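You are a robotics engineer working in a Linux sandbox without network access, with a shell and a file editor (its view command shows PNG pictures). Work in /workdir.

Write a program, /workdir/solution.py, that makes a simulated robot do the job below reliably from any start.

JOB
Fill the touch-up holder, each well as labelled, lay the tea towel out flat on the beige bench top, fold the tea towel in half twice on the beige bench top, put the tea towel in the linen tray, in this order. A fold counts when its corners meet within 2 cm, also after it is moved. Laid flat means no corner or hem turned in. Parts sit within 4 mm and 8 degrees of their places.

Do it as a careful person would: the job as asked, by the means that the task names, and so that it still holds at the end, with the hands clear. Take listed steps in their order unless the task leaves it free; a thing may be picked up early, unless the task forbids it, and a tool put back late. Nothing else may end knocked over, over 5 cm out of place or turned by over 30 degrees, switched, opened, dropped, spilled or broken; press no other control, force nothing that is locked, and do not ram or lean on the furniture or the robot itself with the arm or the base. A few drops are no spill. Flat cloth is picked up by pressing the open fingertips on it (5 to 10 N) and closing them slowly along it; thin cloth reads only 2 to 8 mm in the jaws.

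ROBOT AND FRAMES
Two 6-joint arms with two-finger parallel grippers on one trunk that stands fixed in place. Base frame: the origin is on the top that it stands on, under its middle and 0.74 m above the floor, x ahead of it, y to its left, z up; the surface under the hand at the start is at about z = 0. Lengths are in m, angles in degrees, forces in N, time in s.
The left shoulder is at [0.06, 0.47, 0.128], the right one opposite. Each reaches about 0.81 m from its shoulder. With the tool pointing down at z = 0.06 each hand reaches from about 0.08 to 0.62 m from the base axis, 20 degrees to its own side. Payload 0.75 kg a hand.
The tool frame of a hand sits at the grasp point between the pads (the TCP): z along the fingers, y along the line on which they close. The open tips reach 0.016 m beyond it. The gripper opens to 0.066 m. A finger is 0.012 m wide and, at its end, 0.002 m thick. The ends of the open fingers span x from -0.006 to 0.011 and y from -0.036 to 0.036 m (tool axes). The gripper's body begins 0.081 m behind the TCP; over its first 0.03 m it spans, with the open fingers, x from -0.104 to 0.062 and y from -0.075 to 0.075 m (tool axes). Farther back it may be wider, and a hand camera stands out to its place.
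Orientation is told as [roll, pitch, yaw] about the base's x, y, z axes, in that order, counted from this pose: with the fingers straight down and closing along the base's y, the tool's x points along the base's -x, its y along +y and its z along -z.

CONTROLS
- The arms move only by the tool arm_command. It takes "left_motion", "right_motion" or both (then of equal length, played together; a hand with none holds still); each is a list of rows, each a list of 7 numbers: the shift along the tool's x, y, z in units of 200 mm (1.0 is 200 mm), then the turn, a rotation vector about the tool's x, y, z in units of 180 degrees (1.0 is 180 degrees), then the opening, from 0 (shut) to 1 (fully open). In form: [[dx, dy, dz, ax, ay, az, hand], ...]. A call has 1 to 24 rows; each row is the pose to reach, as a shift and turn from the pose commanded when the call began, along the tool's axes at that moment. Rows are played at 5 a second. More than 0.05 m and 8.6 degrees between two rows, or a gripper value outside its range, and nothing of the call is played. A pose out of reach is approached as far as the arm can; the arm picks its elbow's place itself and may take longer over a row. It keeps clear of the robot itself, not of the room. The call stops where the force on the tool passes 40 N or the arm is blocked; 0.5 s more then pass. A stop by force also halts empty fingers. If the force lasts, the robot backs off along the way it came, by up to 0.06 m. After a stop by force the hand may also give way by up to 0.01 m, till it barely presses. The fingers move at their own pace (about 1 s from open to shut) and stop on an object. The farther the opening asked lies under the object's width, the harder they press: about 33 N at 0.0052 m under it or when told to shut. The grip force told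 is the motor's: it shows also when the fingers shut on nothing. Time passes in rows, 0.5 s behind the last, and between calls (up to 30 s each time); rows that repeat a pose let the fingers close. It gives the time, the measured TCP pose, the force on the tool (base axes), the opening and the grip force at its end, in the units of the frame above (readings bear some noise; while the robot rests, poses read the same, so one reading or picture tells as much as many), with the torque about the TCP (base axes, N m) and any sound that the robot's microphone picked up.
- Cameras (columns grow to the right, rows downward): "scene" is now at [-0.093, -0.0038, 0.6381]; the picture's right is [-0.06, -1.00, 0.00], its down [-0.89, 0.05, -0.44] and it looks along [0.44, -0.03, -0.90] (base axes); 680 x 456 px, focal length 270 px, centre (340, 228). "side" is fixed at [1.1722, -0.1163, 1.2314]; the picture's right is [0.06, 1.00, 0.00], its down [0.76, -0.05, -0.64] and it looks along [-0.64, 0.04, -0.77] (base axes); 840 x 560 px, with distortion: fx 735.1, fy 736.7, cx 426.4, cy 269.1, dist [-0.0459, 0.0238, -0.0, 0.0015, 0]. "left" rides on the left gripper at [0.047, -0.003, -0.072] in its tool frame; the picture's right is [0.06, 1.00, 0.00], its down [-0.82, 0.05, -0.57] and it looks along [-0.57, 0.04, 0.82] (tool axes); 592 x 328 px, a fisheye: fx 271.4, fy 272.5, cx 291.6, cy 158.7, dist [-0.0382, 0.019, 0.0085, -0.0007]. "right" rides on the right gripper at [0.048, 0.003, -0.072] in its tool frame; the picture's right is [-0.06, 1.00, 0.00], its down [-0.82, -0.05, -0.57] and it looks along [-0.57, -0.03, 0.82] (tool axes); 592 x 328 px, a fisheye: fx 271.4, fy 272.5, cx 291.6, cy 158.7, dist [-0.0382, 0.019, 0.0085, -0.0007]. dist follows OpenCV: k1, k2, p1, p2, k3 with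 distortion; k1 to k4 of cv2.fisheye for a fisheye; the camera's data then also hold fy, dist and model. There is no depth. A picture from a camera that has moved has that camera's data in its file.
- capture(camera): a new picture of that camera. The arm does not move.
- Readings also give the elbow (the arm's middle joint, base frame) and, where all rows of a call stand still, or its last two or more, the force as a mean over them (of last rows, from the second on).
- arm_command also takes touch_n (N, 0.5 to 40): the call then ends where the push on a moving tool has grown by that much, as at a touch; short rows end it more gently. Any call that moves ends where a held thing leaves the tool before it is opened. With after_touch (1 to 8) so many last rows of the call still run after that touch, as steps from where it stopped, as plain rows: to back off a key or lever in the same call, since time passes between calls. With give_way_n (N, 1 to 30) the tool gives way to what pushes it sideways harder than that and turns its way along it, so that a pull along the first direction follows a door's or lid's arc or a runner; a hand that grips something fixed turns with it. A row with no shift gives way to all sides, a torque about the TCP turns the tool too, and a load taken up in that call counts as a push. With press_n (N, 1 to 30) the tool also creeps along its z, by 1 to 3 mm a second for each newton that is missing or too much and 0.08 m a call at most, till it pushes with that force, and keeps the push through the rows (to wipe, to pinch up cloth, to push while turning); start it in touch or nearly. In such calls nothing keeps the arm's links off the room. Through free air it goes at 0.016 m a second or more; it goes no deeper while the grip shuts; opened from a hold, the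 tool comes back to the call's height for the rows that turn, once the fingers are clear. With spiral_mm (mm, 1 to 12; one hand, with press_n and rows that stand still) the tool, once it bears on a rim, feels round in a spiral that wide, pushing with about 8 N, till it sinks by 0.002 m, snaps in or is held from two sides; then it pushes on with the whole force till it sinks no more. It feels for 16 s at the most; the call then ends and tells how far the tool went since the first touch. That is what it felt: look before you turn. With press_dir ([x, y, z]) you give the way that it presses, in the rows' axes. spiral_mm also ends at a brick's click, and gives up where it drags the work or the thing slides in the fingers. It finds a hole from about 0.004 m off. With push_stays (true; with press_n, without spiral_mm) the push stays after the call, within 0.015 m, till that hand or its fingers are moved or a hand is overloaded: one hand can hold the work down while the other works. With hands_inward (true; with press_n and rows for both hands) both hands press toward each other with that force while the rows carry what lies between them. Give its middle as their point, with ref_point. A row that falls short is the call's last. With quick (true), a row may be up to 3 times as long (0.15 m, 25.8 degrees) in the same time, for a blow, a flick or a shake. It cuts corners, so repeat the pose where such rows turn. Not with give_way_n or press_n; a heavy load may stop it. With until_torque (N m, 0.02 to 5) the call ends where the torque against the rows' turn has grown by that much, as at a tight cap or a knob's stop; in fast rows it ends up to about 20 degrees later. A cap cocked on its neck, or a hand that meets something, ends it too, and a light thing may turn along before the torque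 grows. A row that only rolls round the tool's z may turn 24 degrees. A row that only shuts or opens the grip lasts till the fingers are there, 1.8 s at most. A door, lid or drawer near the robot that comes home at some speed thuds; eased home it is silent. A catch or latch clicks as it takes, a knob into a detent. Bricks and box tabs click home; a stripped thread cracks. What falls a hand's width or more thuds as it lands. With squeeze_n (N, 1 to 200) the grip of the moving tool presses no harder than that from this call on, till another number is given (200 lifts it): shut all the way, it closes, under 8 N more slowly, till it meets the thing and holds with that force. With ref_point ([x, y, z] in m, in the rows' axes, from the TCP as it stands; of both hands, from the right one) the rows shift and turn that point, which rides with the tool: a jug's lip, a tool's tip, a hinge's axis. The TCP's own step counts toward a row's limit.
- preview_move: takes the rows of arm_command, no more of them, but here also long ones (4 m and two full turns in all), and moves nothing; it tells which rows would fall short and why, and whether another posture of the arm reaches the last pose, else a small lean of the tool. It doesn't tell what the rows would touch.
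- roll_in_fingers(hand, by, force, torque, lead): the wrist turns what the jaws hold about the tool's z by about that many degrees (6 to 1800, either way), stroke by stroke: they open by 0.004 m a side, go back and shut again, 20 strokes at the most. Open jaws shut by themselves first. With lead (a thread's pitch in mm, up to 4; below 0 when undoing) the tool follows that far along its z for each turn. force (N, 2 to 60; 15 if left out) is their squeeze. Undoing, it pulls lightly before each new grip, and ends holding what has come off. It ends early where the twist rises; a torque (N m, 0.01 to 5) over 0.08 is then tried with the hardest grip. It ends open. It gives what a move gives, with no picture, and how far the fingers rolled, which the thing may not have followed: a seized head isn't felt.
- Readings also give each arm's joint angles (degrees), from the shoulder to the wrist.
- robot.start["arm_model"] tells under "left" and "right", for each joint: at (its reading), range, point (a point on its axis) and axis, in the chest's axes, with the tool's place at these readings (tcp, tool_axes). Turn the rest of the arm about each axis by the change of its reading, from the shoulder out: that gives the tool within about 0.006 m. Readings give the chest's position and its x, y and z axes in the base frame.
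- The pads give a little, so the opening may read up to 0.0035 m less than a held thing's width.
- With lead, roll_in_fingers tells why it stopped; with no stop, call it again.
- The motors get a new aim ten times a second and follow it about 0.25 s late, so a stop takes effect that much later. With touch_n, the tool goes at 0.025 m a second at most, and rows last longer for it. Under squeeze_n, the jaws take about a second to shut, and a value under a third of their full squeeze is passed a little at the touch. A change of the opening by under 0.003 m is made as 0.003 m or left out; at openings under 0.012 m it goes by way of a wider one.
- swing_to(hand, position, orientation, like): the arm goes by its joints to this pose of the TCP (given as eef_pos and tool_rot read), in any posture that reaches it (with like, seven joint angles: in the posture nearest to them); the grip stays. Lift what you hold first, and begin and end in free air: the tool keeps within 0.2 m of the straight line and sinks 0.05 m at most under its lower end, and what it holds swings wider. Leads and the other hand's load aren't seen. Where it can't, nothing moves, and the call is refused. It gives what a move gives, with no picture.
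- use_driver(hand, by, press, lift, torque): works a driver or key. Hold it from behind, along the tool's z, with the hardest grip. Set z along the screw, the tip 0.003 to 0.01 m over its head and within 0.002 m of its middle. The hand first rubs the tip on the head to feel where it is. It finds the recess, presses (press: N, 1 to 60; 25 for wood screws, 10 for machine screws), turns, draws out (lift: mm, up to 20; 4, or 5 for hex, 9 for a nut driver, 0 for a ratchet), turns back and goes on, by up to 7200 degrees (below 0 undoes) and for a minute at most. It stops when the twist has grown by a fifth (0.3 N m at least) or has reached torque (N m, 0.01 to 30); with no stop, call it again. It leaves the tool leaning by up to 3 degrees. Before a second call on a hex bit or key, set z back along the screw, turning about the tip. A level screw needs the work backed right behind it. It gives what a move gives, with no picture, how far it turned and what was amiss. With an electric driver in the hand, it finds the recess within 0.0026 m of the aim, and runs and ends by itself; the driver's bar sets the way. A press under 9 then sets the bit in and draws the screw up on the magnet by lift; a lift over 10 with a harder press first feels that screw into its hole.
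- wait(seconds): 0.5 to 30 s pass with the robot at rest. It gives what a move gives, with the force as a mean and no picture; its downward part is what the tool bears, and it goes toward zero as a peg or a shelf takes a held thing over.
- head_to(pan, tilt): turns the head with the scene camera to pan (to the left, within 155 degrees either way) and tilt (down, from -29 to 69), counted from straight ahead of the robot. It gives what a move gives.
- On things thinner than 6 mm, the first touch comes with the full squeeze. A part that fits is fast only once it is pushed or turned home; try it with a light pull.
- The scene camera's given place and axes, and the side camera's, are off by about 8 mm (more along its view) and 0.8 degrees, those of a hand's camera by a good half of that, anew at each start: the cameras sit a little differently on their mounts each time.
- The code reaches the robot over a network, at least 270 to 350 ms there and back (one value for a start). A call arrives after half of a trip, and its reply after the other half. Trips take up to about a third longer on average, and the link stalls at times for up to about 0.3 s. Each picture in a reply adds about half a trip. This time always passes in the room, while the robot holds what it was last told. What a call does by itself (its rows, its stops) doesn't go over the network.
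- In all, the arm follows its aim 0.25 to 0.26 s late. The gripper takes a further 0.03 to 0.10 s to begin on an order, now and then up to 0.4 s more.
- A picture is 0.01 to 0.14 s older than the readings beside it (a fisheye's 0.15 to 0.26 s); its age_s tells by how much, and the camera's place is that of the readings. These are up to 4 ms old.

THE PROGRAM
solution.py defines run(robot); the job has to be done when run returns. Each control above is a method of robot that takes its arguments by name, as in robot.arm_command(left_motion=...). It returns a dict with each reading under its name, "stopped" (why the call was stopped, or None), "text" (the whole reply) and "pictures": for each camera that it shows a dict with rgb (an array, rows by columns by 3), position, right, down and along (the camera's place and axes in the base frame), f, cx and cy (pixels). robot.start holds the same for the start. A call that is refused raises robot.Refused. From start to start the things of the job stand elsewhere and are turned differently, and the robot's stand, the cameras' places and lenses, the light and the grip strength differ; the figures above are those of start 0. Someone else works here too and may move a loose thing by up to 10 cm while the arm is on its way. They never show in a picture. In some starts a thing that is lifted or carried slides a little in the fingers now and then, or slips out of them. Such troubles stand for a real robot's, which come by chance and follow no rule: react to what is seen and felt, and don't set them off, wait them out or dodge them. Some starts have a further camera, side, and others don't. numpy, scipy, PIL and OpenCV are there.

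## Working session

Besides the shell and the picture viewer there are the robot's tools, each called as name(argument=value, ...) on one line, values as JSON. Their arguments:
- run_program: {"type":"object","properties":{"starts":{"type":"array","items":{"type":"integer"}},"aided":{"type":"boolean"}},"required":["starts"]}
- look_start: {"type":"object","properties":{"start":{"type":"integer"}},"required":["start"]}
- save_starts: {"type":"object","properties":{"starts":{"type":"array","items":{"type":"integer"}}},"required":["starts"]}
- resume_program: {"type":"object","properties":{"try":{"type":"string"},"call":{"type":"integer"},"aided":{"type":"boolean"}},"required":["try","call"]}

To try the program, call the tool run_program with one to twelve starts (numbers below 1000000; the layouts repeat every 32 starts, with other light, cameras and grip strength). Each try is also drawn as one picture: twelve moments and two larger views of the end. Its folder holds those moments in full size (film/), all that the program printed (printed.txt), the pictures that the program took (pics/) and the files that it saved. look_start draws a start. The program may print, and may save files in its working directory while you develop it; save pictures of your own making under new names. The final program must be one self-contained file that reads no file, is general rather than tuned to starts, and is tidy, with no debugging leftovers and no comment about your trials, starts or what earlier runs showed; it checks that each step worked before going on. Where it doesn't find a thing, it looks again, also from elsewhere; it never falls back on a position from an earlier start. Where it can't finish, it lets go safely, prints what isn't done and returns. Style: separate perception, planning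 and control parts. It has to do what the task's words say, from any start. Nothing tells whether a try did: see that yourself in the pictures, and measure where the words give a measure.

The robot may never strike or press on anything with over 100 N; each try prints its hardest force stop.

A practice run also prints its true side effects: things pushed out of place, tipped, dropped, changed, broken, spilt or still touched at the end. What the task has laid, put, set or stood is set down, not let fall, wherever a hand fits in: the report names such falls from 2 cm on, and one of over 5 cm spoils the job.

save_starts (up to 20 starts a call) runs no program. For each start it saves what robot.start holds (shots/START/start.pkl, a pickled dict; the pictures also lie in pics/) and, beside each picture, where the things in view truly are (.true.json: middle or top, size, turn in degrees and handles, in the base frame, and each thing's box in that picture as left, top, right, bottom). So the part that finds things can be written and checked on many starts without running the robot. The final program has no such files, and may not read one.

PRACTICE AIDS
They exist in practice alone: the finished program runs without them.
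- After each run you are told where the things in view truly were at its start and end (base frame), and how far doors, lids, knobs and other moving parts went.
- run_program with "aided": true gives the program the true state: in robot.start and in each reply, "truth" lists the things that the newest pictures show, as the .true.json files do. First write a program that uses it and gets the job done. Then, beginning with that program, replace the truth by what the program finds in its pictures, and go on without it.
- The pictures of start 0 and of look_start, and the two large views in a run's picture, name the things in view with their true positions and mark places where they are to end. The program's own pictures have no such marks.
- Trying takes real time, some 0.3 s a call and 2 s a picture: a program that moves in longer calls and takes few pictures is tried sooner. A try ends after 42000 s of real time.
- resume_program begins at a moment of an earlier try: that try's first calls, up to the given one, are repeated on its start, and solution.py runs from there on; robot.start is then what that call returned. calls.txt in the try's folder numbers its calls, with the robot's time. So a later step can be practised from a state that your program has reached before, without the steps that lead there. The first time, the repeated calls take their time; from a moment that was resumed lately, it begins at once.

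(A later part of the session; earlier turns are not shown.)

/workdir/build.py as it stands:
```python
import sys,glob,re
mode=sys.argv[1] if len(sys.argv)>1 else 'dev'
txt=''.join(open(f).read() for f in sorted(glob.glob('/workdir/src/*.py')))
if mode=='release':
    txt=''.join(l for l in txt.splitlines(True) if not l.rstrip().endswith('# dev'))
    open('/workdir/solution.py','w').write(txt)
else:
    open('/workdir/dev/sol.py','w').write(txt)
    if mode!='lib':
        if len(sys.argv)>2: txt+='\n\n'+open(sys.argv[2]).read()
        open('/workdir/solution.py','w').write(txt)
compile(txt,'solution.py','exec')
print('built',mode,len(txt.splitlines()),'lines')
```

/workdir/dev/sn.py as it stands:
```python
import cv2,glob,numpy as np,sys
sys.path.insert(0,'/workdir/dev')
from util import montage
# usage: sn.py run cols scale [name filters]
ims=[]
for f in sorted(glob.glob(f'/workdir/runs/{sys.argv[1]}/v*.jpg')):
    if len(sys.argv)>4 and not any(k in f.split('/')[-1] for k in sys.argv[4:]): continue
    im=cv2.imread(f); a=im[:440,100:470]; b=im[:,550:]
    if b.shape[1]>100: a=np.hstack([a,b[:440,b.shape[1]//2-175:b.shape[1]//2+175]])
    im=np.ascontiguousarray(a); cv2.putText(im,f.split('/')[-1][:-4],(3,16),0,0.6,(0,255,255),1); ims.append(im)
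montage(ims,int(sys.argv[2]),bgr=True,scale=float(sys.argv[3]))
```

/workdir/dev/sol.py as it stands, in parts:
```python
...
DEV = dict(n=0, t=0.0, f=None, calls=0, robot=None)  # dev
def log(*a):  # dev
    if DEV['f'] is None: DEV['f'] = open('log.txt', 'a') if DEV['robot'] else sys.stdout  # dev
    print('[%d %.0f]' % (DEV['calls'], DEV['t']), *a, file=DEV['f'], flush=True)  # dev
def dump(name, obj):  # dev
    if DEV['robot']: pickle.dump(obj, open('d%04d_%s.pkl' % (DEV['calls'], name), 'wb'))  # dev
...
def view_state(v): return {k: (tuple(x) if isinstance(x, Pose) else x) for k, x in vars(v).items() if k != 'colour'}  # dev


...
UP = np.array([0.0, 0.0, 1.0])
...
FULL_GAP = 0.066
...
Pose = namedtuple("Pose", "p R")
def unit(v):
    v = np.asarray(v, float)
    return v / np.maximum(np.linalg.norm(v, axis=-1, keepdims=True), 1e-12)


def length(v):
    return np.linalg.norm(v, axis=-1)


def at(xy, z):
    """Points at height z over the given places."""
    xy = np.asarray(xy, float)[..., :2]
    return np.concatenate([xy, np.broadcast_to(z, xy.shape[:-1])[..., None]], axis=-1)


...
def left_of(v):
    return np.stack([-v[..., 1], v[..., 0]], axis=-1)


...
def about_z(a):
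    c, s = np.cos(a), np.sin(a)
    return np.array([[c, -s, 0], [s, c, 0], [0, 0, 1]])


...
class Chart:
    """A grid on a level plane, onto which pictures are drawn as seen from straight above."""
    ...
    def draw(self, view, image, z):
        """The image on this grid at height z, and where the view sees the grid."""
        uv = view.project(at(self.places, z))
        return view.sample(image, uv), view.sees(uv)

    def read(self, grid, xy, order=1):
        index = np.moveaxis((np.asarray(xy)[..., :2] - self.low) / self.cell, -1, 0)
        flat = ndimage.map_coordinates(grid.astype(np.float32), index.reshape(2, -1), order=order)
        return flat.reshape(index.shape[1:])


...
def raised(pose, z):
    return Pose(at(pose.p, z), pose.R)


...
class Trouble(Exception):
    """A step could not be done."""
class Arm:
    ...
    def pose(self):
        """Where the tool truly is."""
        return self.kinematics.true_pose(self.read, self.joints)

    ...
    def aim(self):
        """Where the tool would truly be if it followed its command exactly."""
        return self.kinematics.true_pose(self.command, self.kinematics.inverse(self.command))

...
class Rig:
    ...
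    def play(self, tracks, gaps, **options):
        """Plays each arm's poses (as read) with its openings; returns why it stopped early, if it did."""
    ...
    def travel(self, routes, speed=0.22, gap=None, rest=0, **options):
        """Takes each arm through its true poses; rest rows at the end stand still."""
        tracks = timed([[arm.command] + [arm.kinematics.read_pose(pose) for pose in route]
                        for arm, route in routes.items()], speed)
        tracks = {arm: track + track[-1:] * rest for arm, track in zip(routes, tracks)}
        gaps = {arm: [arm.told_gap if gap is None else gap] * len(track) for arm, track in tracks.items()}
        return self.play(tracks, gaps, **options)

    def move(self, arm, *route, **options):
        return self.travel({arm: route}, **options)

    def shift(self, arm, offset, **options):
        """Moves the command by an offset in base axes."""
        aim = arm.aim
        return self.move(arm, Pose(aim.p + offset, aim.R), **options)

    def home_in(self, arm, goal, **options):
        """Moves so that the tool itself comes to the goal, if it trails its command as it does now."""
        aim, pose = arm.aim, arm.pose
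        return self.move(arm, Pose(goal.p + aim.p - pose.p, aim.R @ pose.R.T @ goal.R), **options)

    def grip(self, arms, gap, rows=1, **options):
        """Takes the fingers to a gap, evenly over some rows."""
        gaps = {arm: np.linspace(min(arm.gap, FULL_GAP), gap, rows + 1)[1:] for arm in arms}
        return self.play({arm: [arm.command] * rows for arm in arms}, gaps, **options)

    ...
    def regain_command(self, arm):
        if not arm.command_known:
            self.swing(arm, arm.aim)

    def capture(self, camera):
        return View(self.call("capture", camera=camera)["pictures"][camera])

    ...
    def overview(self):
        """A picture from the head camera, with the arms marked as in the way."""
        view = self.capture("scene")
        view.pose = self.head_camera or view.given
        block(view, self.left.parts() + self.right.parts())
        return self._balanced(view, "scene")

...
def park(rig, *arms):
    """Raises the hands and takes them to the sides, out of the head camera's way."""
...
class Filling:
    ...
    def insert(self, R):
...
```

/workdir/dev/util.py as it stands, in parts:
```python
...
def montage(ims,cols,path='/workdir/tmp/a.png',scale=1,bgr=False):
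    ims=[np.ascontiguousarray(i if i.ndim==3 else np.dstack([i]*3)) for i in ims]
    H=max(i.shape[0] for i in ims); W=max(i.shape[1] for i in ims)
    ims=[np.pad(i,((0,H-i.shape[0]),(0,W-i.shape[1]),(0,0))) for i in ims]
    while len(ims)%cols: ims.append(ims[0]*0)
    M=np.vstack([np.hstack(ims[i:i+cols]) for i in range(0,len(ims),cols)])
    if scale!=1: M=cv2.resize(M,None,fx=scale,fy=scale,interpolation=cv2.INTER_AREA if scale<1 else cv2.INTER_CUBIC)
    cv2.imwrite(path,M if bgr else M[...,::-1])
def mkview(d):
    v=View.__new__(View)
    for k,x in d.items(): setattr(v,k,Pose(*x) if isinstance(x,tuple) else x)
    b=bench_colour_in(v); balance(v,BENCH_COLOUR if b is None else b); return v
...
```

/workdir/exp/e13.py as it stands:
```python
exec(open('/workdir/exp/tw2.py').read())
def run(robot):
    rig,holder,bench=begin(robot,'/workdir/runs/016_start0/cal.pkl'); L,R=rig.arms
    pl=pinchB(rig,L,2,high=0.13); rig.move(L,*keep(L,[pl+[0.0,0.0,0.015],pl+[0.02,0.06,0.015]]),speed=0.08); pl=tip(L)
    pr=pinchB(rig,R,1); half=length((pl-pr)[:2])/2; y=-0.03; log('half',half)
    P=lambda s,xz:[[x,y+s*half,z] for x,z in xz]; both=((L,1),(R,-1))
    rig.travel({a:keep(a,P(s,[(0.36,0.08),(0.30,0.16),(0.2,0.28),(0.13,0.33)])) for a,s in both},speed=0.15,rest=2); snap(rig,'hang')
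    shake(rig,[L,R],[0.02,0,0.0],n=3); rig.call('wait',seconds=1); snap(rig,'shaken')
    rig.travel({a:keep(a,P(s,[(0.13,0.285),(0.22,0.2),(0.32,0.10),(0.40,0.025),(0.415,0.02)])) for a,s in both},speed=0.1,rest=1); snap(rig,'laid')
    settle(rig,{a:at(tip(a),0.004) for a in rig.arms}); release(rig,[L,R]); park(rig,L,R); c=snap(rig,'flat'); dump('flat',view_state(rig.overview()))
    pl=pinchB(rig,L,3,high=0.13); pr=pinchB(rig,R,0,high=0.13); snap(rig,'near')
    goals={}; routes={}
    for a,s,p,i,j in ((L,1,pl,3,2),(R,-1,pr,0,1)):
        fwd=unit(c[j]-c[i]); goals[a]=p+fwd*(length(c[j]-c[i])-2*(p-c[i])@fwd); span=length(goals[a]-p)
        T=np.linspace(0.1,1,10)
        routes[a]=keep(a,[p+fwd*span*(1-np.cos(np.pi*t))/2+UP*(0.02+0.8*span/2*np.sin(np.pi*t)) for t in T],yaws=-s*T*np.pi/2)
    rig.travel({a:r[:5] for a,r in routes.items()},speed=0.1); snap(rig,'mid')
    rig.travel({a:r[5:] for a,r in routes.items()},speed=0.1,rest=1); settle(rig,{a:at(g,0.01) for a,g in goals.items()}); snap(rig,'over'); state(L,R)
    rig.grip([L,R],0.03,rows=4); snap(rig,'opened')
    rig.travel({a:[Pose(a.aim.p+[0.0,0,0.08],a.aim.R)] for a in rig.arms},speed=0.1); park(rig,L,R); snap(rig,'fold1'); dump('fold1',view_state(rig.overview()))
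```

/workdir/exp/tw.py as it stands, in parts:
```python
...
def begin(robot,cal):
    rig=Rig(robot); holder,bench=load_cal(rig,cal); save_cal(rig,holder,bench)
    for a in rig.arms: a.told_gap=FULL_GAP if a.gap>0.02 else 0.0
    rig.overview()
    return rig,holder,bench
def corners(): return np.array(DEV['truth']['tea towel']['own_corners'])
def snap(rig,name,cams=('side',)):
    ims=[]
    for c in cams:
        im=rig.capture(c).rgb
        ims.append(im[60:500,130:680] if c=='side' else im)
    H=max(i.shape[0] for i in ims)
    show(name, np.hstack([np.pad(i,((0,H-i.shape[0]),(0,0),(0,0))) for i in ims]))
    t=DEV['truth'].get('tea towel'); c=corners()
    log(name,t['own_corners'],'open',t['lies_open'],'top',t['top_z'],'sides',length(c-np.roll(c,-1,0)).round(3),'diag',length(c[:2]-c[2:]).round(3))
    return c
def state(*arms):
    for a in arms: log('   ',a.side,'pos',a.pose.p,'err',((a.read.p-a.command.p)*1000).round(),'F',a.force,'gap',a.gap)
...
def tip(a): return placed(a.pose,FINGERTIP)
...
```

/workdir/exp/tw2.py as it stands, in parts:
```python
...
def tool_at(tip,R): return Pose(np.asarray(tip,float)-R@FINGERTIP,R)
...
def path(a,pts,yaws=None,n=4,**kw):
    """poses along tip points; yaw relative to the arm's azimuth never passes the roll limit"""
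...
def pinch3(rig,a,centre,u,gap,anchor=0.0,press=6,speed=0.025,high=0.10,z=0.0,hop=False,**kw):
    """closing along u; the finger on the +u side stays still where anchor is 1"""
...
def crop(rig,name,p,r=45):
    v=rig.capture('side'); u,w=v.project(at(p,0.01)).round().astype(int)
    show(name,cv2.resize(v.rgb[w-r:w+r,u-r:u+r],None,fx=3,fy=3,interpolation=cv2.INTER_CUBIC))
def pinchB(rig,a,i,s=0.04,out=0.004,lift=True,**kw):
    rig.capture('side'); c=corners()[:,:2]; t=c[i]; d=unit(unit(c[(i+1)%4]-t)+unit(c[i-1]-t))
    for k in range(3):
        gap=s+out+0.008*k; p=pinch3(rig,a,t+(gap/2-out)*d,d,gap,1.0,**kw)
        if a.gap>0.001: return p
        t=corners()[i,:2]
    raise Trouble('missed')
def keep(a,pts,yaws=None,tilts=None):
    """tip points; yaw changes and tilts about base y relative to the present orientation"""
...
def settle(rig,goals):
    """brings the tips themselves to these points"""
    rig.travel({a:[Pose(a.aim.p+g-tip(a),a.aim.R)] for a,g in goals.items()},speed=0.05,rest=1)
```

resume_program(try="runs/024_start0", call=324, aided=true)

```text
start 0: the program crashed; ended at 687 s after 57 calls; force stops 0; side effects: tk towel is still touched; picture: runs/026_start0/film.png
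truly, at the start (base frame, m): cleaner bottle middle [0.035, 0.133, 0.053], turned -175.0 degrees; swab tube middle [0.122, 0.154, 0.043], turned -133.0 degrees; cavity paint pot middle [0.221, 0.215, 0.03], turned 92.0 degrees; primer pot middle [0.304, 0.379, 0.03], turned -76.0 degrees; thinner bottle middle [0.389, 0.181, 0.04], turned 47.0 degrees; polish jar middle [0.181, 0.385, 0.028], turned 116.0 degrees; grease pot middle [0.268, 0.461, 0.028], turned -78.0 degrees; brush tube middle [0.024, 0.278, 0.043], turned 170.0 degrees; sanding paste pot middle [0.326, 0.313, 0.028], turned -26.0 degrees; tea towel middle [0.434, -0.061, 0.021], its own corners [[0.446, -0.108, 0.002], [0.314, -0.132, 0.01], [0.495, 0.01, 0.03], [0.559, -0.116, 0.001]], 22% lying open; beige bench top top [0.26, -0.02, 0.0], turned 90.0 degrees; tray top [0.41, -0.415, 0.004], turned 90.0 degrees; touch-up holder middle [0.475, 0.32, 0.016], turned 90.0 degrees; linen tray middle [0.41, -0.415, 0.015], turned 90.0 degrees
truly, at the end (base frame, m): cleaner bottle middle [0.403, 0.261, 0.059], turned -161.0 degrees; swab tube middle [0.402, 0.322, 0.049], turned -78.0 degrees; cavity paint pot middle [0.402, 0.383, 0.036], turned 136.0 degrees; primer pot middle [0.464, 0.262, 0.036], turned -83.0 degrees; thinner bottle middle [0.463, 0.321, 0.046], turned 38.0 degrees; polish jar middle [0.465, 0.382, 0.034], turned 139.0 degrees; grease pot middle [0.525, 0.261, 0.034], turned -100.0 degrees; brush tube middle [0.526, 0.321, 0.049], turned -106.0 degrees; sanding paste pot middle [0.526, 0.382, 0.034], turned -5.0 degrees; tea towel middle [0.271, -0.03, 0.007], its own corners [[0.16, -0.202, 0.055], [0.403, -0.25, 0.001], [0.423, 0.173, 0.001], [0.164, 0.167, 0.031]],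 92% lying open; beige bench top top [0.26, -0.02, 0.0], turned 90.0 degrees; tray top [0.41, -0.415, 0.004], turned 90.0 degrees; linen tray middle [0.41, -0.415, 0.015], turned 90.0 degrees; touch-up holder middle [0.469, 0.322, 0.016], turned 90.0 degrees
Traceback (most recent call last):
  File "solution.py", line 1679, in run
    routes[a]=keep(a,[p+fwd*span*(1-np.cos(np.pi*t))/2+UP*(0.02+0.8*span/2*np.sin(np.pi*t)) for t in T],yaws=-s*T*np.pi/2)
              ~~~~^^^^^^^^^^^^^^^^^^^^^^^^^^^^^^^^^^^^^^^^^^^^^^^^^^^^^^^^^^^^^^^^^^^^^^^^^^^^^^^^^^^^^^^^^^^^^^^^^^^^^^^^
  File "<string>", line 163, in keep
<run_path>.Trouble: reach left [0.3953 0.1488 0.0479]
```

```bash
cd /workdir; r=$(ls runs | tail -1); echo $r; cat runs/$r/log.txt | grep -v 'force on the tool changed' | cut -c1-220; python3 dev/sn.py $r 5 0.85
```

```text
026_start0
[2 0]    pinch plan left [0.3436 0.1303] dev/lean/flip [0. 0. 0.]
[10 606]    pinched left down at [ 1. -2. -1.] slid 18.0 gap 0.0019 0.0019 corner 2 u,ridge,z [-1. 10. 19.]
[12 608]    pinch plan right [ 0.4064 -0.2172] dev/lean/flip [  0.   0. 180.]
[20 621]    pinched right down at [-1.  0.  3.] slid 18.0 gap 0.0025 0.0024 corner 1 u,ridge,z [-2.  2. -2.]
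[20 621] half 0.18899238656768452
[22 626] hang [[0.11, -0.244, 0.063], [0.133, -0.216, 0.319], [0.147, 0.153, 0.333], [0.101, 0.182, 0.07]] open 0.22 top 0.333 sides [0.259 0.37  0.269 0.426] diag [0.482 0.471]
[25 630] shaken [[0.096, -0.244, 0.07], [0.131, -0.217, 0.325], [0.144, 0.152, 0.337], [0.092, 0.179, 0.074]] open 0.22 top 0.339 sides [0.259 0.369 0.269 0.423] diag [0.48 0.47]
[27 636] laid [[0.13, -0.241, 0.001], [0.409, -0.223, 0.011], [0.418, 0.157, 0.026], [0.138, 0.194, 0.002]] open 0.97 top 0.026 sides [0.28  0.38  0.283 0.435] diag [0.492 0.497]
[32 645] flat [[0.132, -0.241, 0.001], [0.412, -0.227, 0.001], [0.43, 0.176, 0.001], [0.139, 0.194, 0.002]] open 0.98 top 0.014 sides [0.28  0.403 0.292 0.435] diag [0.513 0.502]
[34 645]    pinch plan left [0.1512 0.1808] dev/lean/flip [  0.   0. 180.]
[41 660]    pinched left down at [-1. -1. -1.] slid 21.0 gap 0.0025 0.0025 corner 3 u,ridge,z [-0.  1.  6.]
[42 660]    pinch plan right [ 0.1433 -0.2248] dev/lean/flip [0. 0. 0.]
[49 675]    pinched right down at [-1.  1.  2.] slid 19.0 gap 0.0 0.0 corner 0 u,ridge,z [-35.   8. -23.]
[49 675]    pinch plan right [ 0.1412 -0.2171] dev/lean/flip [0. 0. 0.]
[56 686]    pinched right down at [0. 1. 1.] slid 24.0 gap 0.0021 0.0021 corner 0 u,ridge,z [ 2. -0. 29.]
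[57 686] near [[0.16, -0.202, 0.055], [0.403, -0.25, 0.001], [0.423, 0.173, 0.001], [0.164, 0.167, 0.031]] open 0.92 top 0.058 sides [0.254 0.423 0.261 0.37 ] diag [0.461 0.482]
```

View /workdir/tmp/a.png

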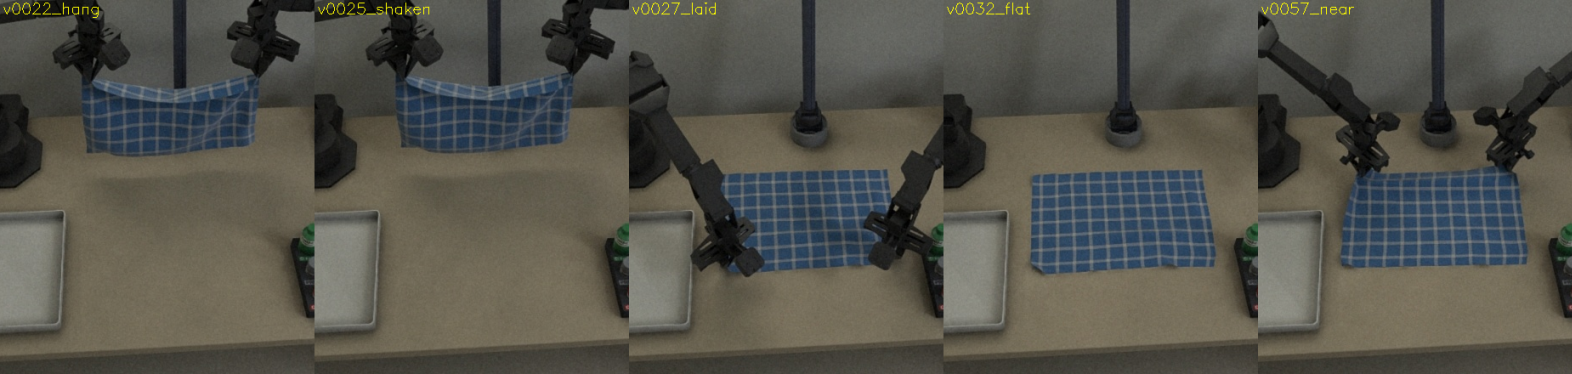

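```bash
cd /workdir/dev && grep -n capture ../runs/026_start0/calls.txt | tail -12 | head -8; python3 - <<'E'
from util import *
v=mkview(pickle.load(open(glob.glob('../runs/026_start0/d*flat.pkl')[0],'rb')))
ch=Chart((0.08,-0.32),(0.50,0.27),0.001); col,seen=ch.draw(v,v.colour,0.002); col=np.clip(col,0,255).astype(np.uint8)
for c in [[0.132, -0.241, 0.001], [0.412, -0.227, 0.001], [0.43, 0.176, 0.001], [0.139, 0.194, 0.002]]:
    q=((np.array(c[:2])-ch.low)/ch.cell)[::-1]; cv2.circle(col,(int(q[0]),int(q[1])),4,(255,0,0) ,1)
f=sorted(glob.glob('../runs/026_start0/v*flat.jpg'))[0]; s=cv2.imread(f)[150:360,120:420,::-1]
montage([col[::-1,::-1],cv2.resize(s,None,fx=2,fy=2,interpolation=cv2.INTER_CUBIC)],2,'/workdir/tmp/b.png',1.2)
E
```

```text
344:344 621.4 s capture
346:346 626.0 s capture
349:349 630.9 s capture
351:351 636.8 s capture
356:356 645.4 s capture
357:357 646.0 s capture
358:358 646.5 s capture
365:365 660.5 s capture
```

View /workdir/tmp/b.png

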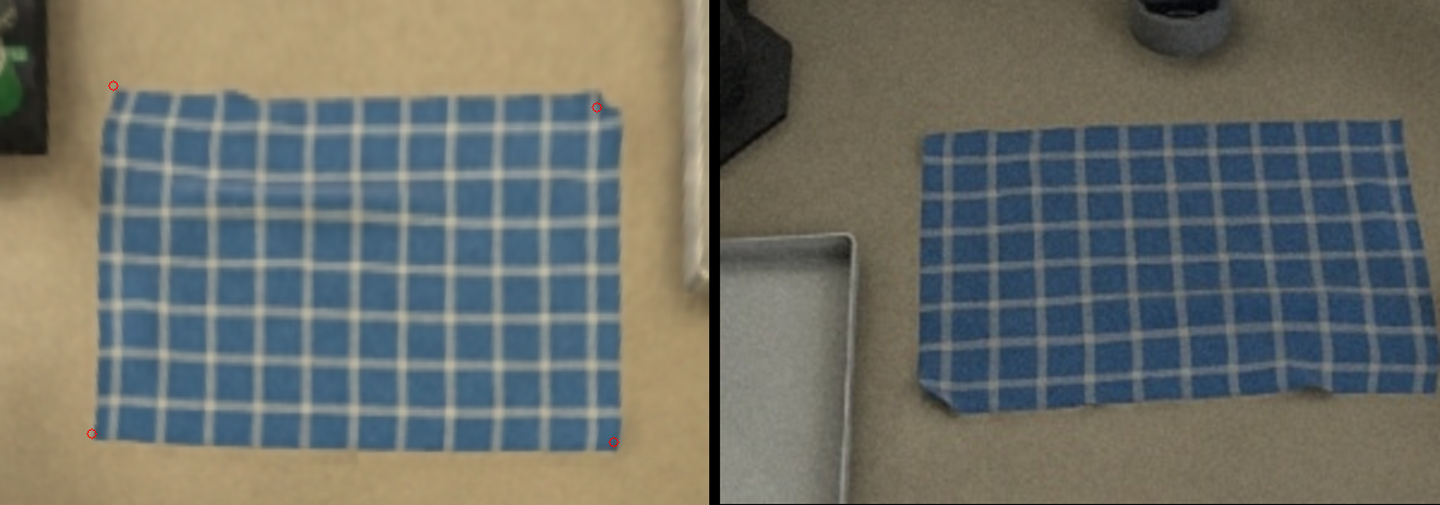

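```bash
cd /workdir && cat >> exp/tw2.py <<'E'
def set_down(rig,a,p,d,gap=0.055,slide=0.02,press=4,inward=0.0):
    """p: where the tips go; d: toward the body of the cloth"""
    d=at(d,0)
    settle(rig,{a:at(p,0.016)})
    rig.home_in(a,tool_at(at(p,-0.010)+inward*d*2,a.pose.R),touch_n=5)
    n=8; k=np.arange(1,n+1)/n; dn=(-UP@a.command.R).tolist()
    tr=[a.command]*n+[Pose(a.command.p-slide*d*t,a.command.R) for t in k]
    rig.play({a:tr},{a:np.r_[0.006+(gap-0.006)*k,[gap]*n]},press_n=press,press_dir=dn)
    rig.shift(a,0.06*UP,speed=0.1); rig.regain_command(a)
def rect():
    c=corners()[:,:2]; best=None
    for hand in (1,-1):
        M=np.array([[0,0],[0.295,0],[0.295,0.435*hand],[0,0.435*hand]])
        for use in itertools.combinations(range(4),3):
            use=list(use); A=M[use]-M[use].mean(0); B=c[use]-c[use].mean(0)
            th=np.arctan2((left_of(A)*B).sum(),(A*B).sum()); Q=(M-M[use].mean(0))@about_z(th)[:2,:2].T+c[use].mean(0); e=length(Q-c)[use].sum()
            if best is None or e<best[0]: best=(e,Q)
    return best[1]
def pinchT(rig,a,t,d,s=0.04,out=0.004,**kw):
    for k in range(3):
        gap=min(s+out+0.008*k,FULL_GAP); p=pinch3(rig,a,t+(gap/2-out)*d,d,gap,1.0,**kw)
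        if a.gap>0.001: return p
    raise Trouble('missed')
def bis(c,i): return unit(unit(c[(i+1)%4]-c[i])+unit(c[i-1]-c[i]))[:2]
def report(rig,name):
    rig.capture('side'); t=DEV['truth']['tea towel']; log(name,'off rect',((corners()-at(rect(),0))*1000).round().tolist(),'open',t['lies_open'],'top',t['top_z'])
E
cat > exp/e14.py <<'E'
exec(open('/workdir/exp/tw2.py').read())
def run(robot):
    rig,holder,bench=begin(robot,'/workdir/runs/016_start0/cal.pkl'); L,R=rig.arms
    report(rig,'start')
    for a,i,s,out in ((R,1,0.075,-0.025),(R,1,0.04,0.004),(R,1,0.058,-0.012),(L,2,0.04,0.004),(L,2,0.058,-0.012)):
        c=rect(); d=bis(c,i); p=pinchT(rig,a,c[i],d,s,out,high=0.13 if a.pose.p[2]>0.15 else 0.06); crop(rig,'held',c[i])
        set_down(rig,a,p[:2],d,slide=0.012); report(rig,'set %s %s'%(s,out)); crop(rig,'set',c[i])
    park(rig,L,R); snap(rig,'flat'); c=rect(); c=at(c,0)
    pl=pinchB(rig,L,2,high=0.13); pr=pinchB(rig,R,1,high=0.13)
    goals={}; routes={}
    for a,s,p,i,j in ((L,-1,pl,2,3),(R,1,pr,1,0)):
        fwd=unit(c[j]-c[i]); goals[a]=p+fwd*(length(c[j]-c[i])-2*(p-c[i])@fwd); span=length(goals[a]-p)
        T=np.linspace(0.1,1,10)
        routes[a]=keep(a,[p+fwd*span*(1-np.cos(np.pi*t))/2+UP*(0.02+0.8*span/2*np.sin(np.pi*t)) for t in T],yaws=s*T*np.pi/2)
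    rig.travel({a:r[:5] for a,r in routes.items()},speed=0.1); snap(rig,'mid')
    rig.travel({a:r[5:] for a,r in routes.items()},speed=0.1,rest=1); settle(rig,{a:at(g,0.01) for a,g in goals.items()}); snap(rig,'over'); state(L,R)
    rig.grip([L,R],0.03,rows=4); snap(rig,'opened')
    rig.travel({a:[Pose(a.aim.p+[0.0,0,0.08],a.aim.R)] for a in rig.arms},speed=0.1); park(rig,L,R); snap(rig,'fold1'); dump('fold1',view_state(rig.overview()))
E
python3 build.py dev exp/e14.py
```

```text
built dev 1681 lines
```

resume_program(try="runs/026_start0", call=356, aided=true)

```text
start 0: the program ran to its end; ended at 861 s after 122 calls; force stops 0; side effects: none; picture: runs/027_start0/film.png
truly, at the start (base frame, m): cleaner bottle middle [0.035, 0.133, 0.053], turned -175.0 degrees; swab tube middle [0.122, 0.154, 0.043], turned -133.0 degrees; cavity paint pot middle [0.221, 0.215, 0.03], turned 92.0 degrees; primer pot middle [0.304, 0.379, 0.03], turned -76.0 degrees; thinner bottle middle [0.389, 0.181, 0.04], turned 47.0 degrees; polish jar middle [0.181, 0.385, 0.028], turned 116.0 degrees; grease pot middle [0.268, 0.461, 0.028], turned -78.0 degrees; brush tube middle [0.024, 0.278, 0.043], turned 170.0 degrees; sanding paste pot middle [0.326, 0.313, 0.028], turned -26.0 degrees; tea towel middle [0.434, -0.061, 0.021], its own corners [[0.446, -0.108, 0.002], [0.314, -0.132, 0.01], [0.495, 0.01, 0.03], [0.559, -0.116, 0.001]], 22% lying open; beige bench top top [0.26, -0.02, 0.0], turned 90.0 degrees; tray top [0.41, -0.415, 0.004], turned 90.0 degrees; touch-up holder middle [0.475, 0.32, 0.016], turned 90.0 degrees; linen tray middle [0.41, -0.415, 0.015], turned 90.0 degrees
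truly, at the end (base frame, m): cleaner bottle middle [0.403, 0.261, 0.059], turned -161.0 degrees; swab tube middle [0.402, 0.322, 0.049], turned -78.0 degrees; cavity paint pot middle [0.402, 0.383, 0.036], turned 136.0 degrees; primer pot middle [0.464, 0.262, 0.036], turned -83.0 degrees; thinner bottle middle [0.463, 0.321, 0.046], turned 38.0 degrees; polish jar middle [0.465, 0.382, 0.034], turned 139.0 degrees; grease pot middle [0.525, 0.261, 0.034], turned -100.0 degrees; brush tube middle [0.526, 0.321, 0.049], turned -106.0 degrees; sanding paste pot middle [0.526, 0.382, 0.034], turned -5.0 degrees; tea towel middle [0.225, -0.033, 0.004], its own corners [[0.142, -0.244, 0.001], [0.258, -0.147, 0.004], [0.163, 0.157, 0.029], [0.17, 0.184, 0.002]], 51% lying open; beige bench top top [0.26, -0.02, 0.0], turned 90.0 degrees; tray top [0.41, -0.415, 0.004], turned 90.0 degrees; linen tray middle [0.41, -0.415, 0.015], turned 90.0 degrees; touch-up holder middle [0.469, 0.322, 0.016], turned 90.0 degrees; steel parts dish middle [0.12, 0.81, 0.191], turned 90.0 degrees
```

```bash
cd /workdir; r=$(ls runs | tail -1); echo $r; cat runs/$r/log.txt | grep -v 'force on the tool changed' | cut -c1-220; python3 - $r <<'E'
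import sys,glob,cv2,numpy as np
sys.path.insert(0,'/workdir/dev')
from util import montage
ims=[]
for f in sorted(glob.glob(f'runs/{sys.argv[1]}/v*.jpg')):
    im=cv2.imread(f)
    if im.shape[0]>300: im=im[70:340,130:400]
    im=np.ascontiguousarray(im); cv2.putText(im,f.split('/')[-1][:-4],(3,16),0,0.5,(0,255,255),1); ims.append(im)
montage(ims,5,bgr=True)
E
```

```text
027_start0
[2 0] start off rect [[5.0, 3.0, 1.0], [-10.0, 25.0, 1.0], [-4.0, -7.0, 1.0], [-0.0, 3.0, 2.0]] open 0.98 top 0.014
[2 0]    pinch plan right [ 0.3879 -0.216 ] dev/lean/flip [  0.   0. 180.]
[10 659]    pinched right down at [1. 1. 3.] slid 20.0 gap 0.0034 0.0021 corner 1 u,ridge,z [  5.  -7. -12.]
[17 677] set 0.075 -0.025 off rect [[5.0, 4.0, 1.0], [-24.0, 32.0, 1.0], [-4.0, -7.0, 1.0], [-0.0, 2.0, 2.0]] open 0.98 top 0.012
[18 677]    pinch plan right [ 0.4147 -0.2372] dev/lean/flip [  0.   0. 180.]
[23 687]    stopped: stopped in row 4 (right hand): the held thing left the tool; the commanded pose is now the measured one
[25 688]    pinched right down at [-0.  0.  4.] slid 17.0 gap 0.0 0.0 corner 1 u,ridge,z [ -6. -12. -21.]
[25 688]    pinch plan right [ 0.4119 -0.2344] dev/lean/flip [  0.   0. 180.]
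[32 700]    pinched right down at [2. 0. 3.] slid 20.0 gap 0.0024 0.0024 corner 1 u,ridge,z [-2. -2. -2.]
[39 716] set 0.04 0.004 off rect [[3.0, 4.0, 1.0], [-31.0, 35.0, 1.0], [-4.0, -5.0, 1.0], [1.0, 1.0, 2.0]] open 0.98 top 0.014
[40 716]    pinch plan right [ 0.4118 -0.2273] dev/lean/flip [  0.   0. 180.]
[47 728]    pinched right down at [-0. -1.  3.] slid 18.0 gap 0.0025 0.0025 corner 1 u,ridge,z [-2. -4. -2.]
[54 745] set 0.058 -0.012 off rect [[3.0, 3.0, 1.0], [-36.0, 38.0, 1.0], [-4.0, -5.0, 1.0], [0.0, 2.0, 2.0]] open 0.98 top 0.014
[55 745]    pinch plan left [0.4241 0.168 ] dev/lean/flip [0. 0. 0.]
[63 759]    pinched left down at [ 2. -2. -0.] slid 18.0 gap 0.0018 0.0016 corner 2 u,ridge,z [-0. -3.  3.]
[70 771] set 0.04 0.004 off rect [[8.0, 8.0, 1.0], [-29.0, 42.0, 1.0], [-8.0, -12.0, 3.0], [-0.0, 4.0, 2.0]] open 0.98 top 0.015
[71 771]    pinch plan left [0.4193 0.1536] dev/lean/flip [0. 0. 0.]
[78 783]    pinched left down at [ 1. -1. -0.] slid 18.0 gap 0.0022 0.0021 corner 2 u,ridge,z [-1. -1.  1.]
[85 801] set 0.058 -0.012 off rect [[6.0, 5.0, 1.0], [-31.0, 43.0, 1.0], [-6.0, -8.0, 1.0], [1.0, 4.0, 2.0]] open 0.97 top 0.015
[88 805] flat [[0.155, -0.247, 0.001], [0.413, -0.215, 0.001], [0.447, 0.169, 0.001], [0.159, 0.187, 0.002]] open 0.97 top 0.015 sides [0.26  0.386 0.289 0.434] diag [0.508 0.476]
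[89 805]    pinch plan left [0.4333 0.1573] dev/lean/flip [0. 0. 0.]
[96 818]    pinched left down at [ 2. -2. -0.] slid 16.0 gap 0.0025 0.0025 corner 2 u,ridge,z [-1. -3.  3.]
[97 818]    pinch plan right [ 0.3997 -0.2029] dev/lean/flip [  0.   0. 180.]
[104 830]    pinched right down at [2. 1. 4.] slid 17.0 gap 0.0 0.0 corner 1 u,ridge,z [ -8.  -6. -23.]
[104 830]    pinch plan right [ 0.3787 -0.1782] dev/lean/flip [  0.   0. 180.]
[111 842]    pinched right down at [1. 2. 4.] slid 21.0 gap 0.0024 0.0022 corner 1 u,ridge,z [  2.  -1. -11.]
[113 845] mid [[0.143, -0.244, 0.001], [0.305, -0.164, 0.028], [0.307, 0.154, 0.096], [0.173, 0.185, 0.002]] open 0.6 top 0.11 sides [0.183 0.325 0.167 0.43 ] diag [0.441 0.374]
[116 850] over [[0.142, -0.244, 0.001], [0.259, -0.146, 0.006], [0.193, 0.153, 0.012], [0.168, 0.183, 0.003]] open 0.49 top 0.036 sides [0.153 0.306 0.04  0.428] diag [0.4   0.341]
[116 850]     left pos [0.1822 0.1455 0.0265] err [-1.  1. -3.] F [ 1.1 -1.5  4.1] gap 0.0019
[116 850]     right pos [ 0.2279 -0.1547  0.0262] err [ 1. -2. -1.] F [0.1 0.8 2.6] gap 0.0022
[118 852] opened [[0.142, -0.244, 0.001], [0.257, -0.147, 0.004], [0.181, 0.147, 0.035], [0.17, 0.184, 0.002]] open 0.5 top 0.035 sides [0.15  0.305 0.051 0.429] diag [0.394 0.342]
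[121 860] fold1 [[0.142, -0.244, 0.001], [0.258, -0.147, 0.004], [0.163, 0.157, 0.029], [0.17, 0.184, 0.002]] open 0.51 top 0.029 sides [0.151 0.319 0.039 0.429] diag [0.403 0.343]
```

View /workdir/tmp/a.png

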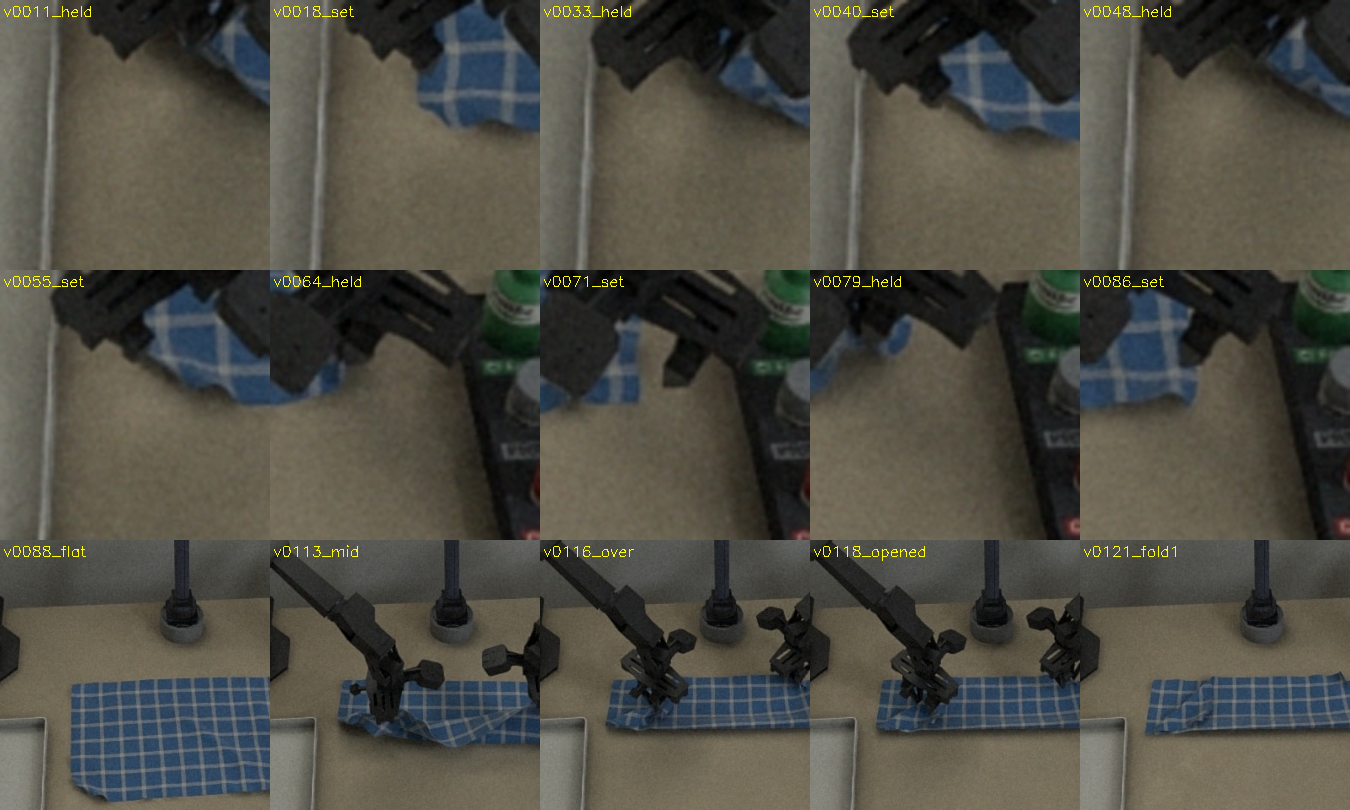

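```bash
cd /workdir && cat >> exp/tw2.py <<'E'
def take_kind(rig,a,i,kind):
    for k in range(3):
        rig.capture('side'); c=rect(); d=bis(c,i); t=c[i]
        if length(corners()[i,:2]-t)<0.015: t=corners()[i,:2]
        if kind=='A': p=pinch3(rig,a,t+(0.036+0.005*k)*d,left_of(d),0.056+0.005*k,0.0,high=0.125)
        if kind=='B': p=pinch3(rig,a,t+(0.020+0.004*k)*d,d,0.046+0.008*k,1.0,high=0.125)
        if kind=='D': p=pinch3(rig,a,t+(0.038+0.004*k)*d,d,0.05+0.008*k,1.0,high=0.125)
        if a.gap>0.001: return p,d
    raise Trouble('missed')
def lay_cycle(rig,pair,kind,y=-0.02,inward=0.0):
    L,R=rig.arms; far=corners()[pair[0],0]>0.3
    (pl,dl),(pr,dr)=take_kind(rig,L,pair[0],kind),take_kind(rig,R,pair[1],kind); half=length((pl-pr)[:2])/2
    x0,s=(0.135,1) if far else (0.435,-1); both=((L,1),(R,-1)); hang=0.295-abs(dl[0])*{'A':0.036,'B':0.044,'D':0.062}[kind]
    P=lambda q,xz:[[x0+s*x,y+q*half,z] for x,z in xz]
    rig.travel({a:keep(a,P(q,[(0.21,0.08),(0.15,0.17),(0.06,0.28),(0,0.33)])) for a,q in both},speed=0.15,rest=4)
    rig.travel({a:keep(a,P(q,[(0,hang+0.02),(0.09,hang-0.06),(0.19,hang-0.16),(hang-0.01,0.04),(hang+0.015,0.03)])) for a,q in both},speed=0.1,rest=1)
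    for a,d in ((L,dl),(R,dr)): set_down(rig,a,tip(a)[:2],d,slide=0.012,inward=inward,gap=0.06)
    rig.travel({a:[raised(a.aim,0.16)] for a in rig.arms}); report(rig,'LAID '+kind); snap(rig,'laid'+kind)
def middle_fold(rig,x1):
    L,R=rig.arms; rig.capture('side'); c=corners()[:,:2]; P={}
    for a,i,j,k in ((L,3,2,0),(R,0,1,3)):
        P[a]=pinch3(rig,a,(c[i]+c[j])/2+0.02*unit(c[k]-c[i]),unit(c[j]-c[i]),0.06,0.0,high=0.125)
    rig.travel({a:keep(a,[P[a]+0.09*UP,P[a]+0.17*UP]) for a in P},speed=0.1,rest=4); snap(rig,'hang1')
    rig.travel({a:keep(a,[P[a]+[x,0,z] for x,z in ((-0.02,0.15),(0,0.125),(0.06,0.075),(0.12,0.025),(0.135,0.012))]) for a in P},speed=0.08,rest=1); snap(rig,'down1')
    rig.grip([L,R],0.03,rows=4); rig.travel({a:[raised(a.aim,0.16)] for a in rig.arms},speed=0.1); park(rig,L,R); snap(rig,'fold1')
def middle_fold2(rig,a,s):
    c=corners()[:,:2]; along=unit(c[3]+c[2]-c[0]-c[1]); centre=c.mean(0)-0.07*left_of(along)
    p=pinch3(rig,a,centre,along,FULL_GAP,0.0,high=0.125,press=8); u=at(along,0)*s
    rig.move(a,*keep(a,[p+0.1*UP,p+0.24*UP]),speed=0.1,rest=4); snap(rig,'hang2')
    rig.move(a,*keep(a,[p+x*u+z*UP for x,z in ((-0.08,0.23),(-0.06,0.195),(0.03,0.11),(0.12,0.03),(0.14,0.015))]),speed=0.08,rest=1); snap(rig,'down2')
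    rig.grip([a],0.035,rows=4); rig.move(a,raised(a.aim,0.16),speed=0.1); park(rig,a); snap(rig,'fold2')
E
cat > exp/e15.py <<'E'
exec(open('/workdir/exp/tw2.py').read())
def run(robot):
    rig,holder,bench=begin(robot,'/workdir/runs/016_start0/cal.pkl'); L,R=rig.arms
    for kind in 'BAD':
        for pair in ((3,0),(2,1)): lay_cycle(rig,pair,kind,inward=0.006*(kind=='D'))
    middle_fold(rig,0.3); middle_fold2(rig,R,-1)
E
python3 build.py dev exp/e15.py
cat > dev/sm.py <<'E'
import sys,glob,cv2,numpy as np
sys.path.insert(0,'/workdir/dev')
from util import montage
ims=[]
for f in sorted(glob.glob(f'/workdir/runs/{sys.argv[1]}/v*.jpg')):
    if len(sys.argv)>4 and not any(k in f.split('/')[-1] for k in sys.argv[4:]): continue
    im=cv2.imread(f)
    if im.shape[0]>300: im=im[110:350,130:440]
    im=np.ascontiguousarray(im); cv2.putText(im,f.split('/')[-1][:-4],(3,16),0,0.5,(0,255,255),1); ims.append(im)
montage(ims,int(sys.argv[2]),bgr=True,scale=float(sys.argv[3]))
E
```

```text
built dev 1669 lines
```

resume_program(try="runs/026_start0", call=356, aided=true)

```text
start 0: the program crashed; ended at 948 s after 152 calls; force stops 0; side effects: tk towel is still touched; picture: runs/028_start0/film.png
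truly, at the start (base frame, m): cleaner bottle middle [0.035, 0.133, 0.053], turned -175.0 degrees; swab tube middle [0.122, 0.154, 0.043], turned -133.0 degrees; cavity paint pot middle [0.221, 0.215, 0.03], turned 92.0 degrees; primer pot middle [0.304, 0.379, 0.03], turned -76.0 degrees; thinner bottle middle [0.389, 0.181, 0.04], turned 47.0 degrees; polish jar middle [0.181, 0.385, 0.028], turned 116.0 degrees; grease pot middle [0.268, 0.461, 0.028], turned -78.0 degrees; brush tube middle [0.024, 0.278, 0.043], turned 170.0 degrees; sanding paste pot middle [0.326, 0.313, 0.028], turned -26.0 degrees; tea towel middle [0.434, -0.061, 0.021], its own corners [[0.446, -0.108, 0.002], [0.314, -0.132, 0.01], [0.495, 0.01, 0.03], [0.559, -0.116, 0.001]], 22% lying open; beige bench top top [0.26, -0.02, 0.0], turned 90.0 degrees; tray top [0.41, -0.415, 0.004], turned 90.0 degrees; touch-up holder middle [0.475, 0.32, 0.016], turned 90.0 degrees; linen tray middle [0.41, -0.415, 0.015], turned 90.0 degrees
truly, at the end (base frame, m): cleaner bottle middle [0.403, 0.261, 0.059], turned -161.0 degrees; swab tube middle [0.402, 0.322, 0.049], turned -78.0 degrees; cavity paint pot middle [0.402, 0.383, 0.036], turned 136.0 degrees; primer pot middle [0.464, 0.262, 0.036], turned -83.0 degrees; thinner bottle middle [0.463, 0.321, 0.046], turned 38.0 degrees; polish jar middle [0.465, 0.382, 0.034], turned 139.0 degrees; grease pot middle [0.525, 0.261, 0.034], turned -100.0 degrees; brush tube middle [0.526, 0.321, 0.049], turned -106.0 degrees; sanding paste pot middle [0.526, 0.382, 0.034], turned -5.0 degrees; tea towel middle [0.264, -0.008, 0.004], its own corners [[0.126, -0.233, 0.01], [0.385, -0.18, 0.001], [0.403, 0.207, 0.019], [0.13, 0.195, 0.004]],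 88% lying open; beige bench top top [0.26, -0.02, 0.0], turned 90.0 degrees; tray top [0.41, -0.415, 0.004], turned 90.0 degrees; touch-up holder middle [0.469, 0.322, 0.016], turned 90.0 degrees; linen tray middle [0.41, -0.415, 0.015], turned 90.0 degrees
Traceback (most recent call last):
  File "solution.py", line 1668, in run
    for pair in ((3,0),(2,1)): lay_cycle(rig,pair,kind,inward=0.006*(kind=='D'))
                               ~~~~~~~~~^^^^^^^^^^^^^^^^^^^^^^^^^^^^^^^^^^^^^^^^
  File "<string>", line 206, in lay_cycle
  File "<string>", line 203, in take_kind
<run_path>.Trouble: missed
```

```bash
cd /workdir; r=$(ls runs | tail -1); echo $r; cat runs/$r/log.txt | grep -v 'force on the tool changed\|pinch plan\| laid' | cut -c1-190; python3 dev/sm.py $r 4 1.2
```

```text
028_start0
[10 662]    pinched left down at [ 0. -2. -1.] slid 19.0 gap 0.0032 0.0032 corner 3 u,ridge,z [-0.  1.  3.]
[19 678]    pinched right down at [-0.  1.  2.] slid 20.0 gap 0.0 0.0 corner 0 u,ridge,z [-35.   3. -27.]
[27 689]    pinched right down at [-0.  0.  1.] slid 24.0 gap 0.0022 0.0022 corner 0 u,ridge,z [ 2. -6. -0.]
[41 724] LAID B off rect [[36.0, 20.0, 1.0], [-13.0, 22.0, 1.0], [-1.0, -1.0, 1.0], [14.0, -21.0, 1.0]] open 0.98 top 0.021
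[50 738]    pinched left down at [-1.  2. -0.] slid 18.0 gap 0.0022 0.0022 corner 2 u,ridge,z [-0.  0.  2.]
[58 751]    pinched right down at [-0.  1.  3.] slid 18.0 gap 0.0022 0.0022 corner 1 u,ridge,z [-3.  1. -1.]
[72 790] LAID B off rect [[3.0, 7.0, 1.0], [-28.0, 36.0, 1.0], [-11.0, -5.0, 1.0], [8.0, -2.0, 3.0]] open 0.99 top 0.013
[79 809]    stopped: stopped in row 4 (left hand): the held thing left the tool; the commanded pose is now the measured one
[81 810]    pinched left down at [-0. -1.  0.] slid -1.0 gap 0.0003 0.0 corner 3 u,ridge,z [-16.  44. -18.]
[89 826]    pinched left down at [ 1. -0. -1.] slid -2.0 gap 0.0019 0.0018 corner 3 u,ridge,z [ 5. 26. 25.]
[95 840]    stopped: stopped in row 3 (right hand): the held thing left the tool; the commanded pose is now the measured one
[97 841]    pinched right down at [-2.  0.  2.] slid 1.0 gap 0.0016 0.0 corner 0 u,ridge,z [ 11.  38. -25.]
[105 855]    pinched right down at [-1.  0.  2.] slid 0.0 gap 0.0024 0.0024 corner 0 u,ridge,z [-3. 34. 26.]
[119 888] LAID A off rect [[-1.0, 8.0, 15.0], [-39.0, 31.0, 1.0], [-2.0, 1.0, 1.0], [3.0, -10.0, 4.0]] open 0.95 top 0.017
[128 904]    pinched left down at [ 1. -0.  0.] slid 3.0 gap 0.0025 0.0025 corner 2 u,ridge,z [ 5. 39.  2.]
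[136 918]    pinched right down at [-0. -1.  2.] slid 1.0 gap 0.0 0.0 corner 1 u,ridge,z [-17. -20. -16.]
[144 930]    pinched right down at [-1. -0.  2.] slid -0.0 gap 0.0 0.0 corner 1 u,ridge,z [-16. -17. -17.]
[150 947]    stopped: stopped in row 4 (right hand): the held thing left the tool; the commanded pose is now the measured one
[152 948]    pinched right down at [-2. -1.  2.] slid -0.0 gap 0.0 0.0 corner 1 u,ridge,z [-16. -14. -14.]
```

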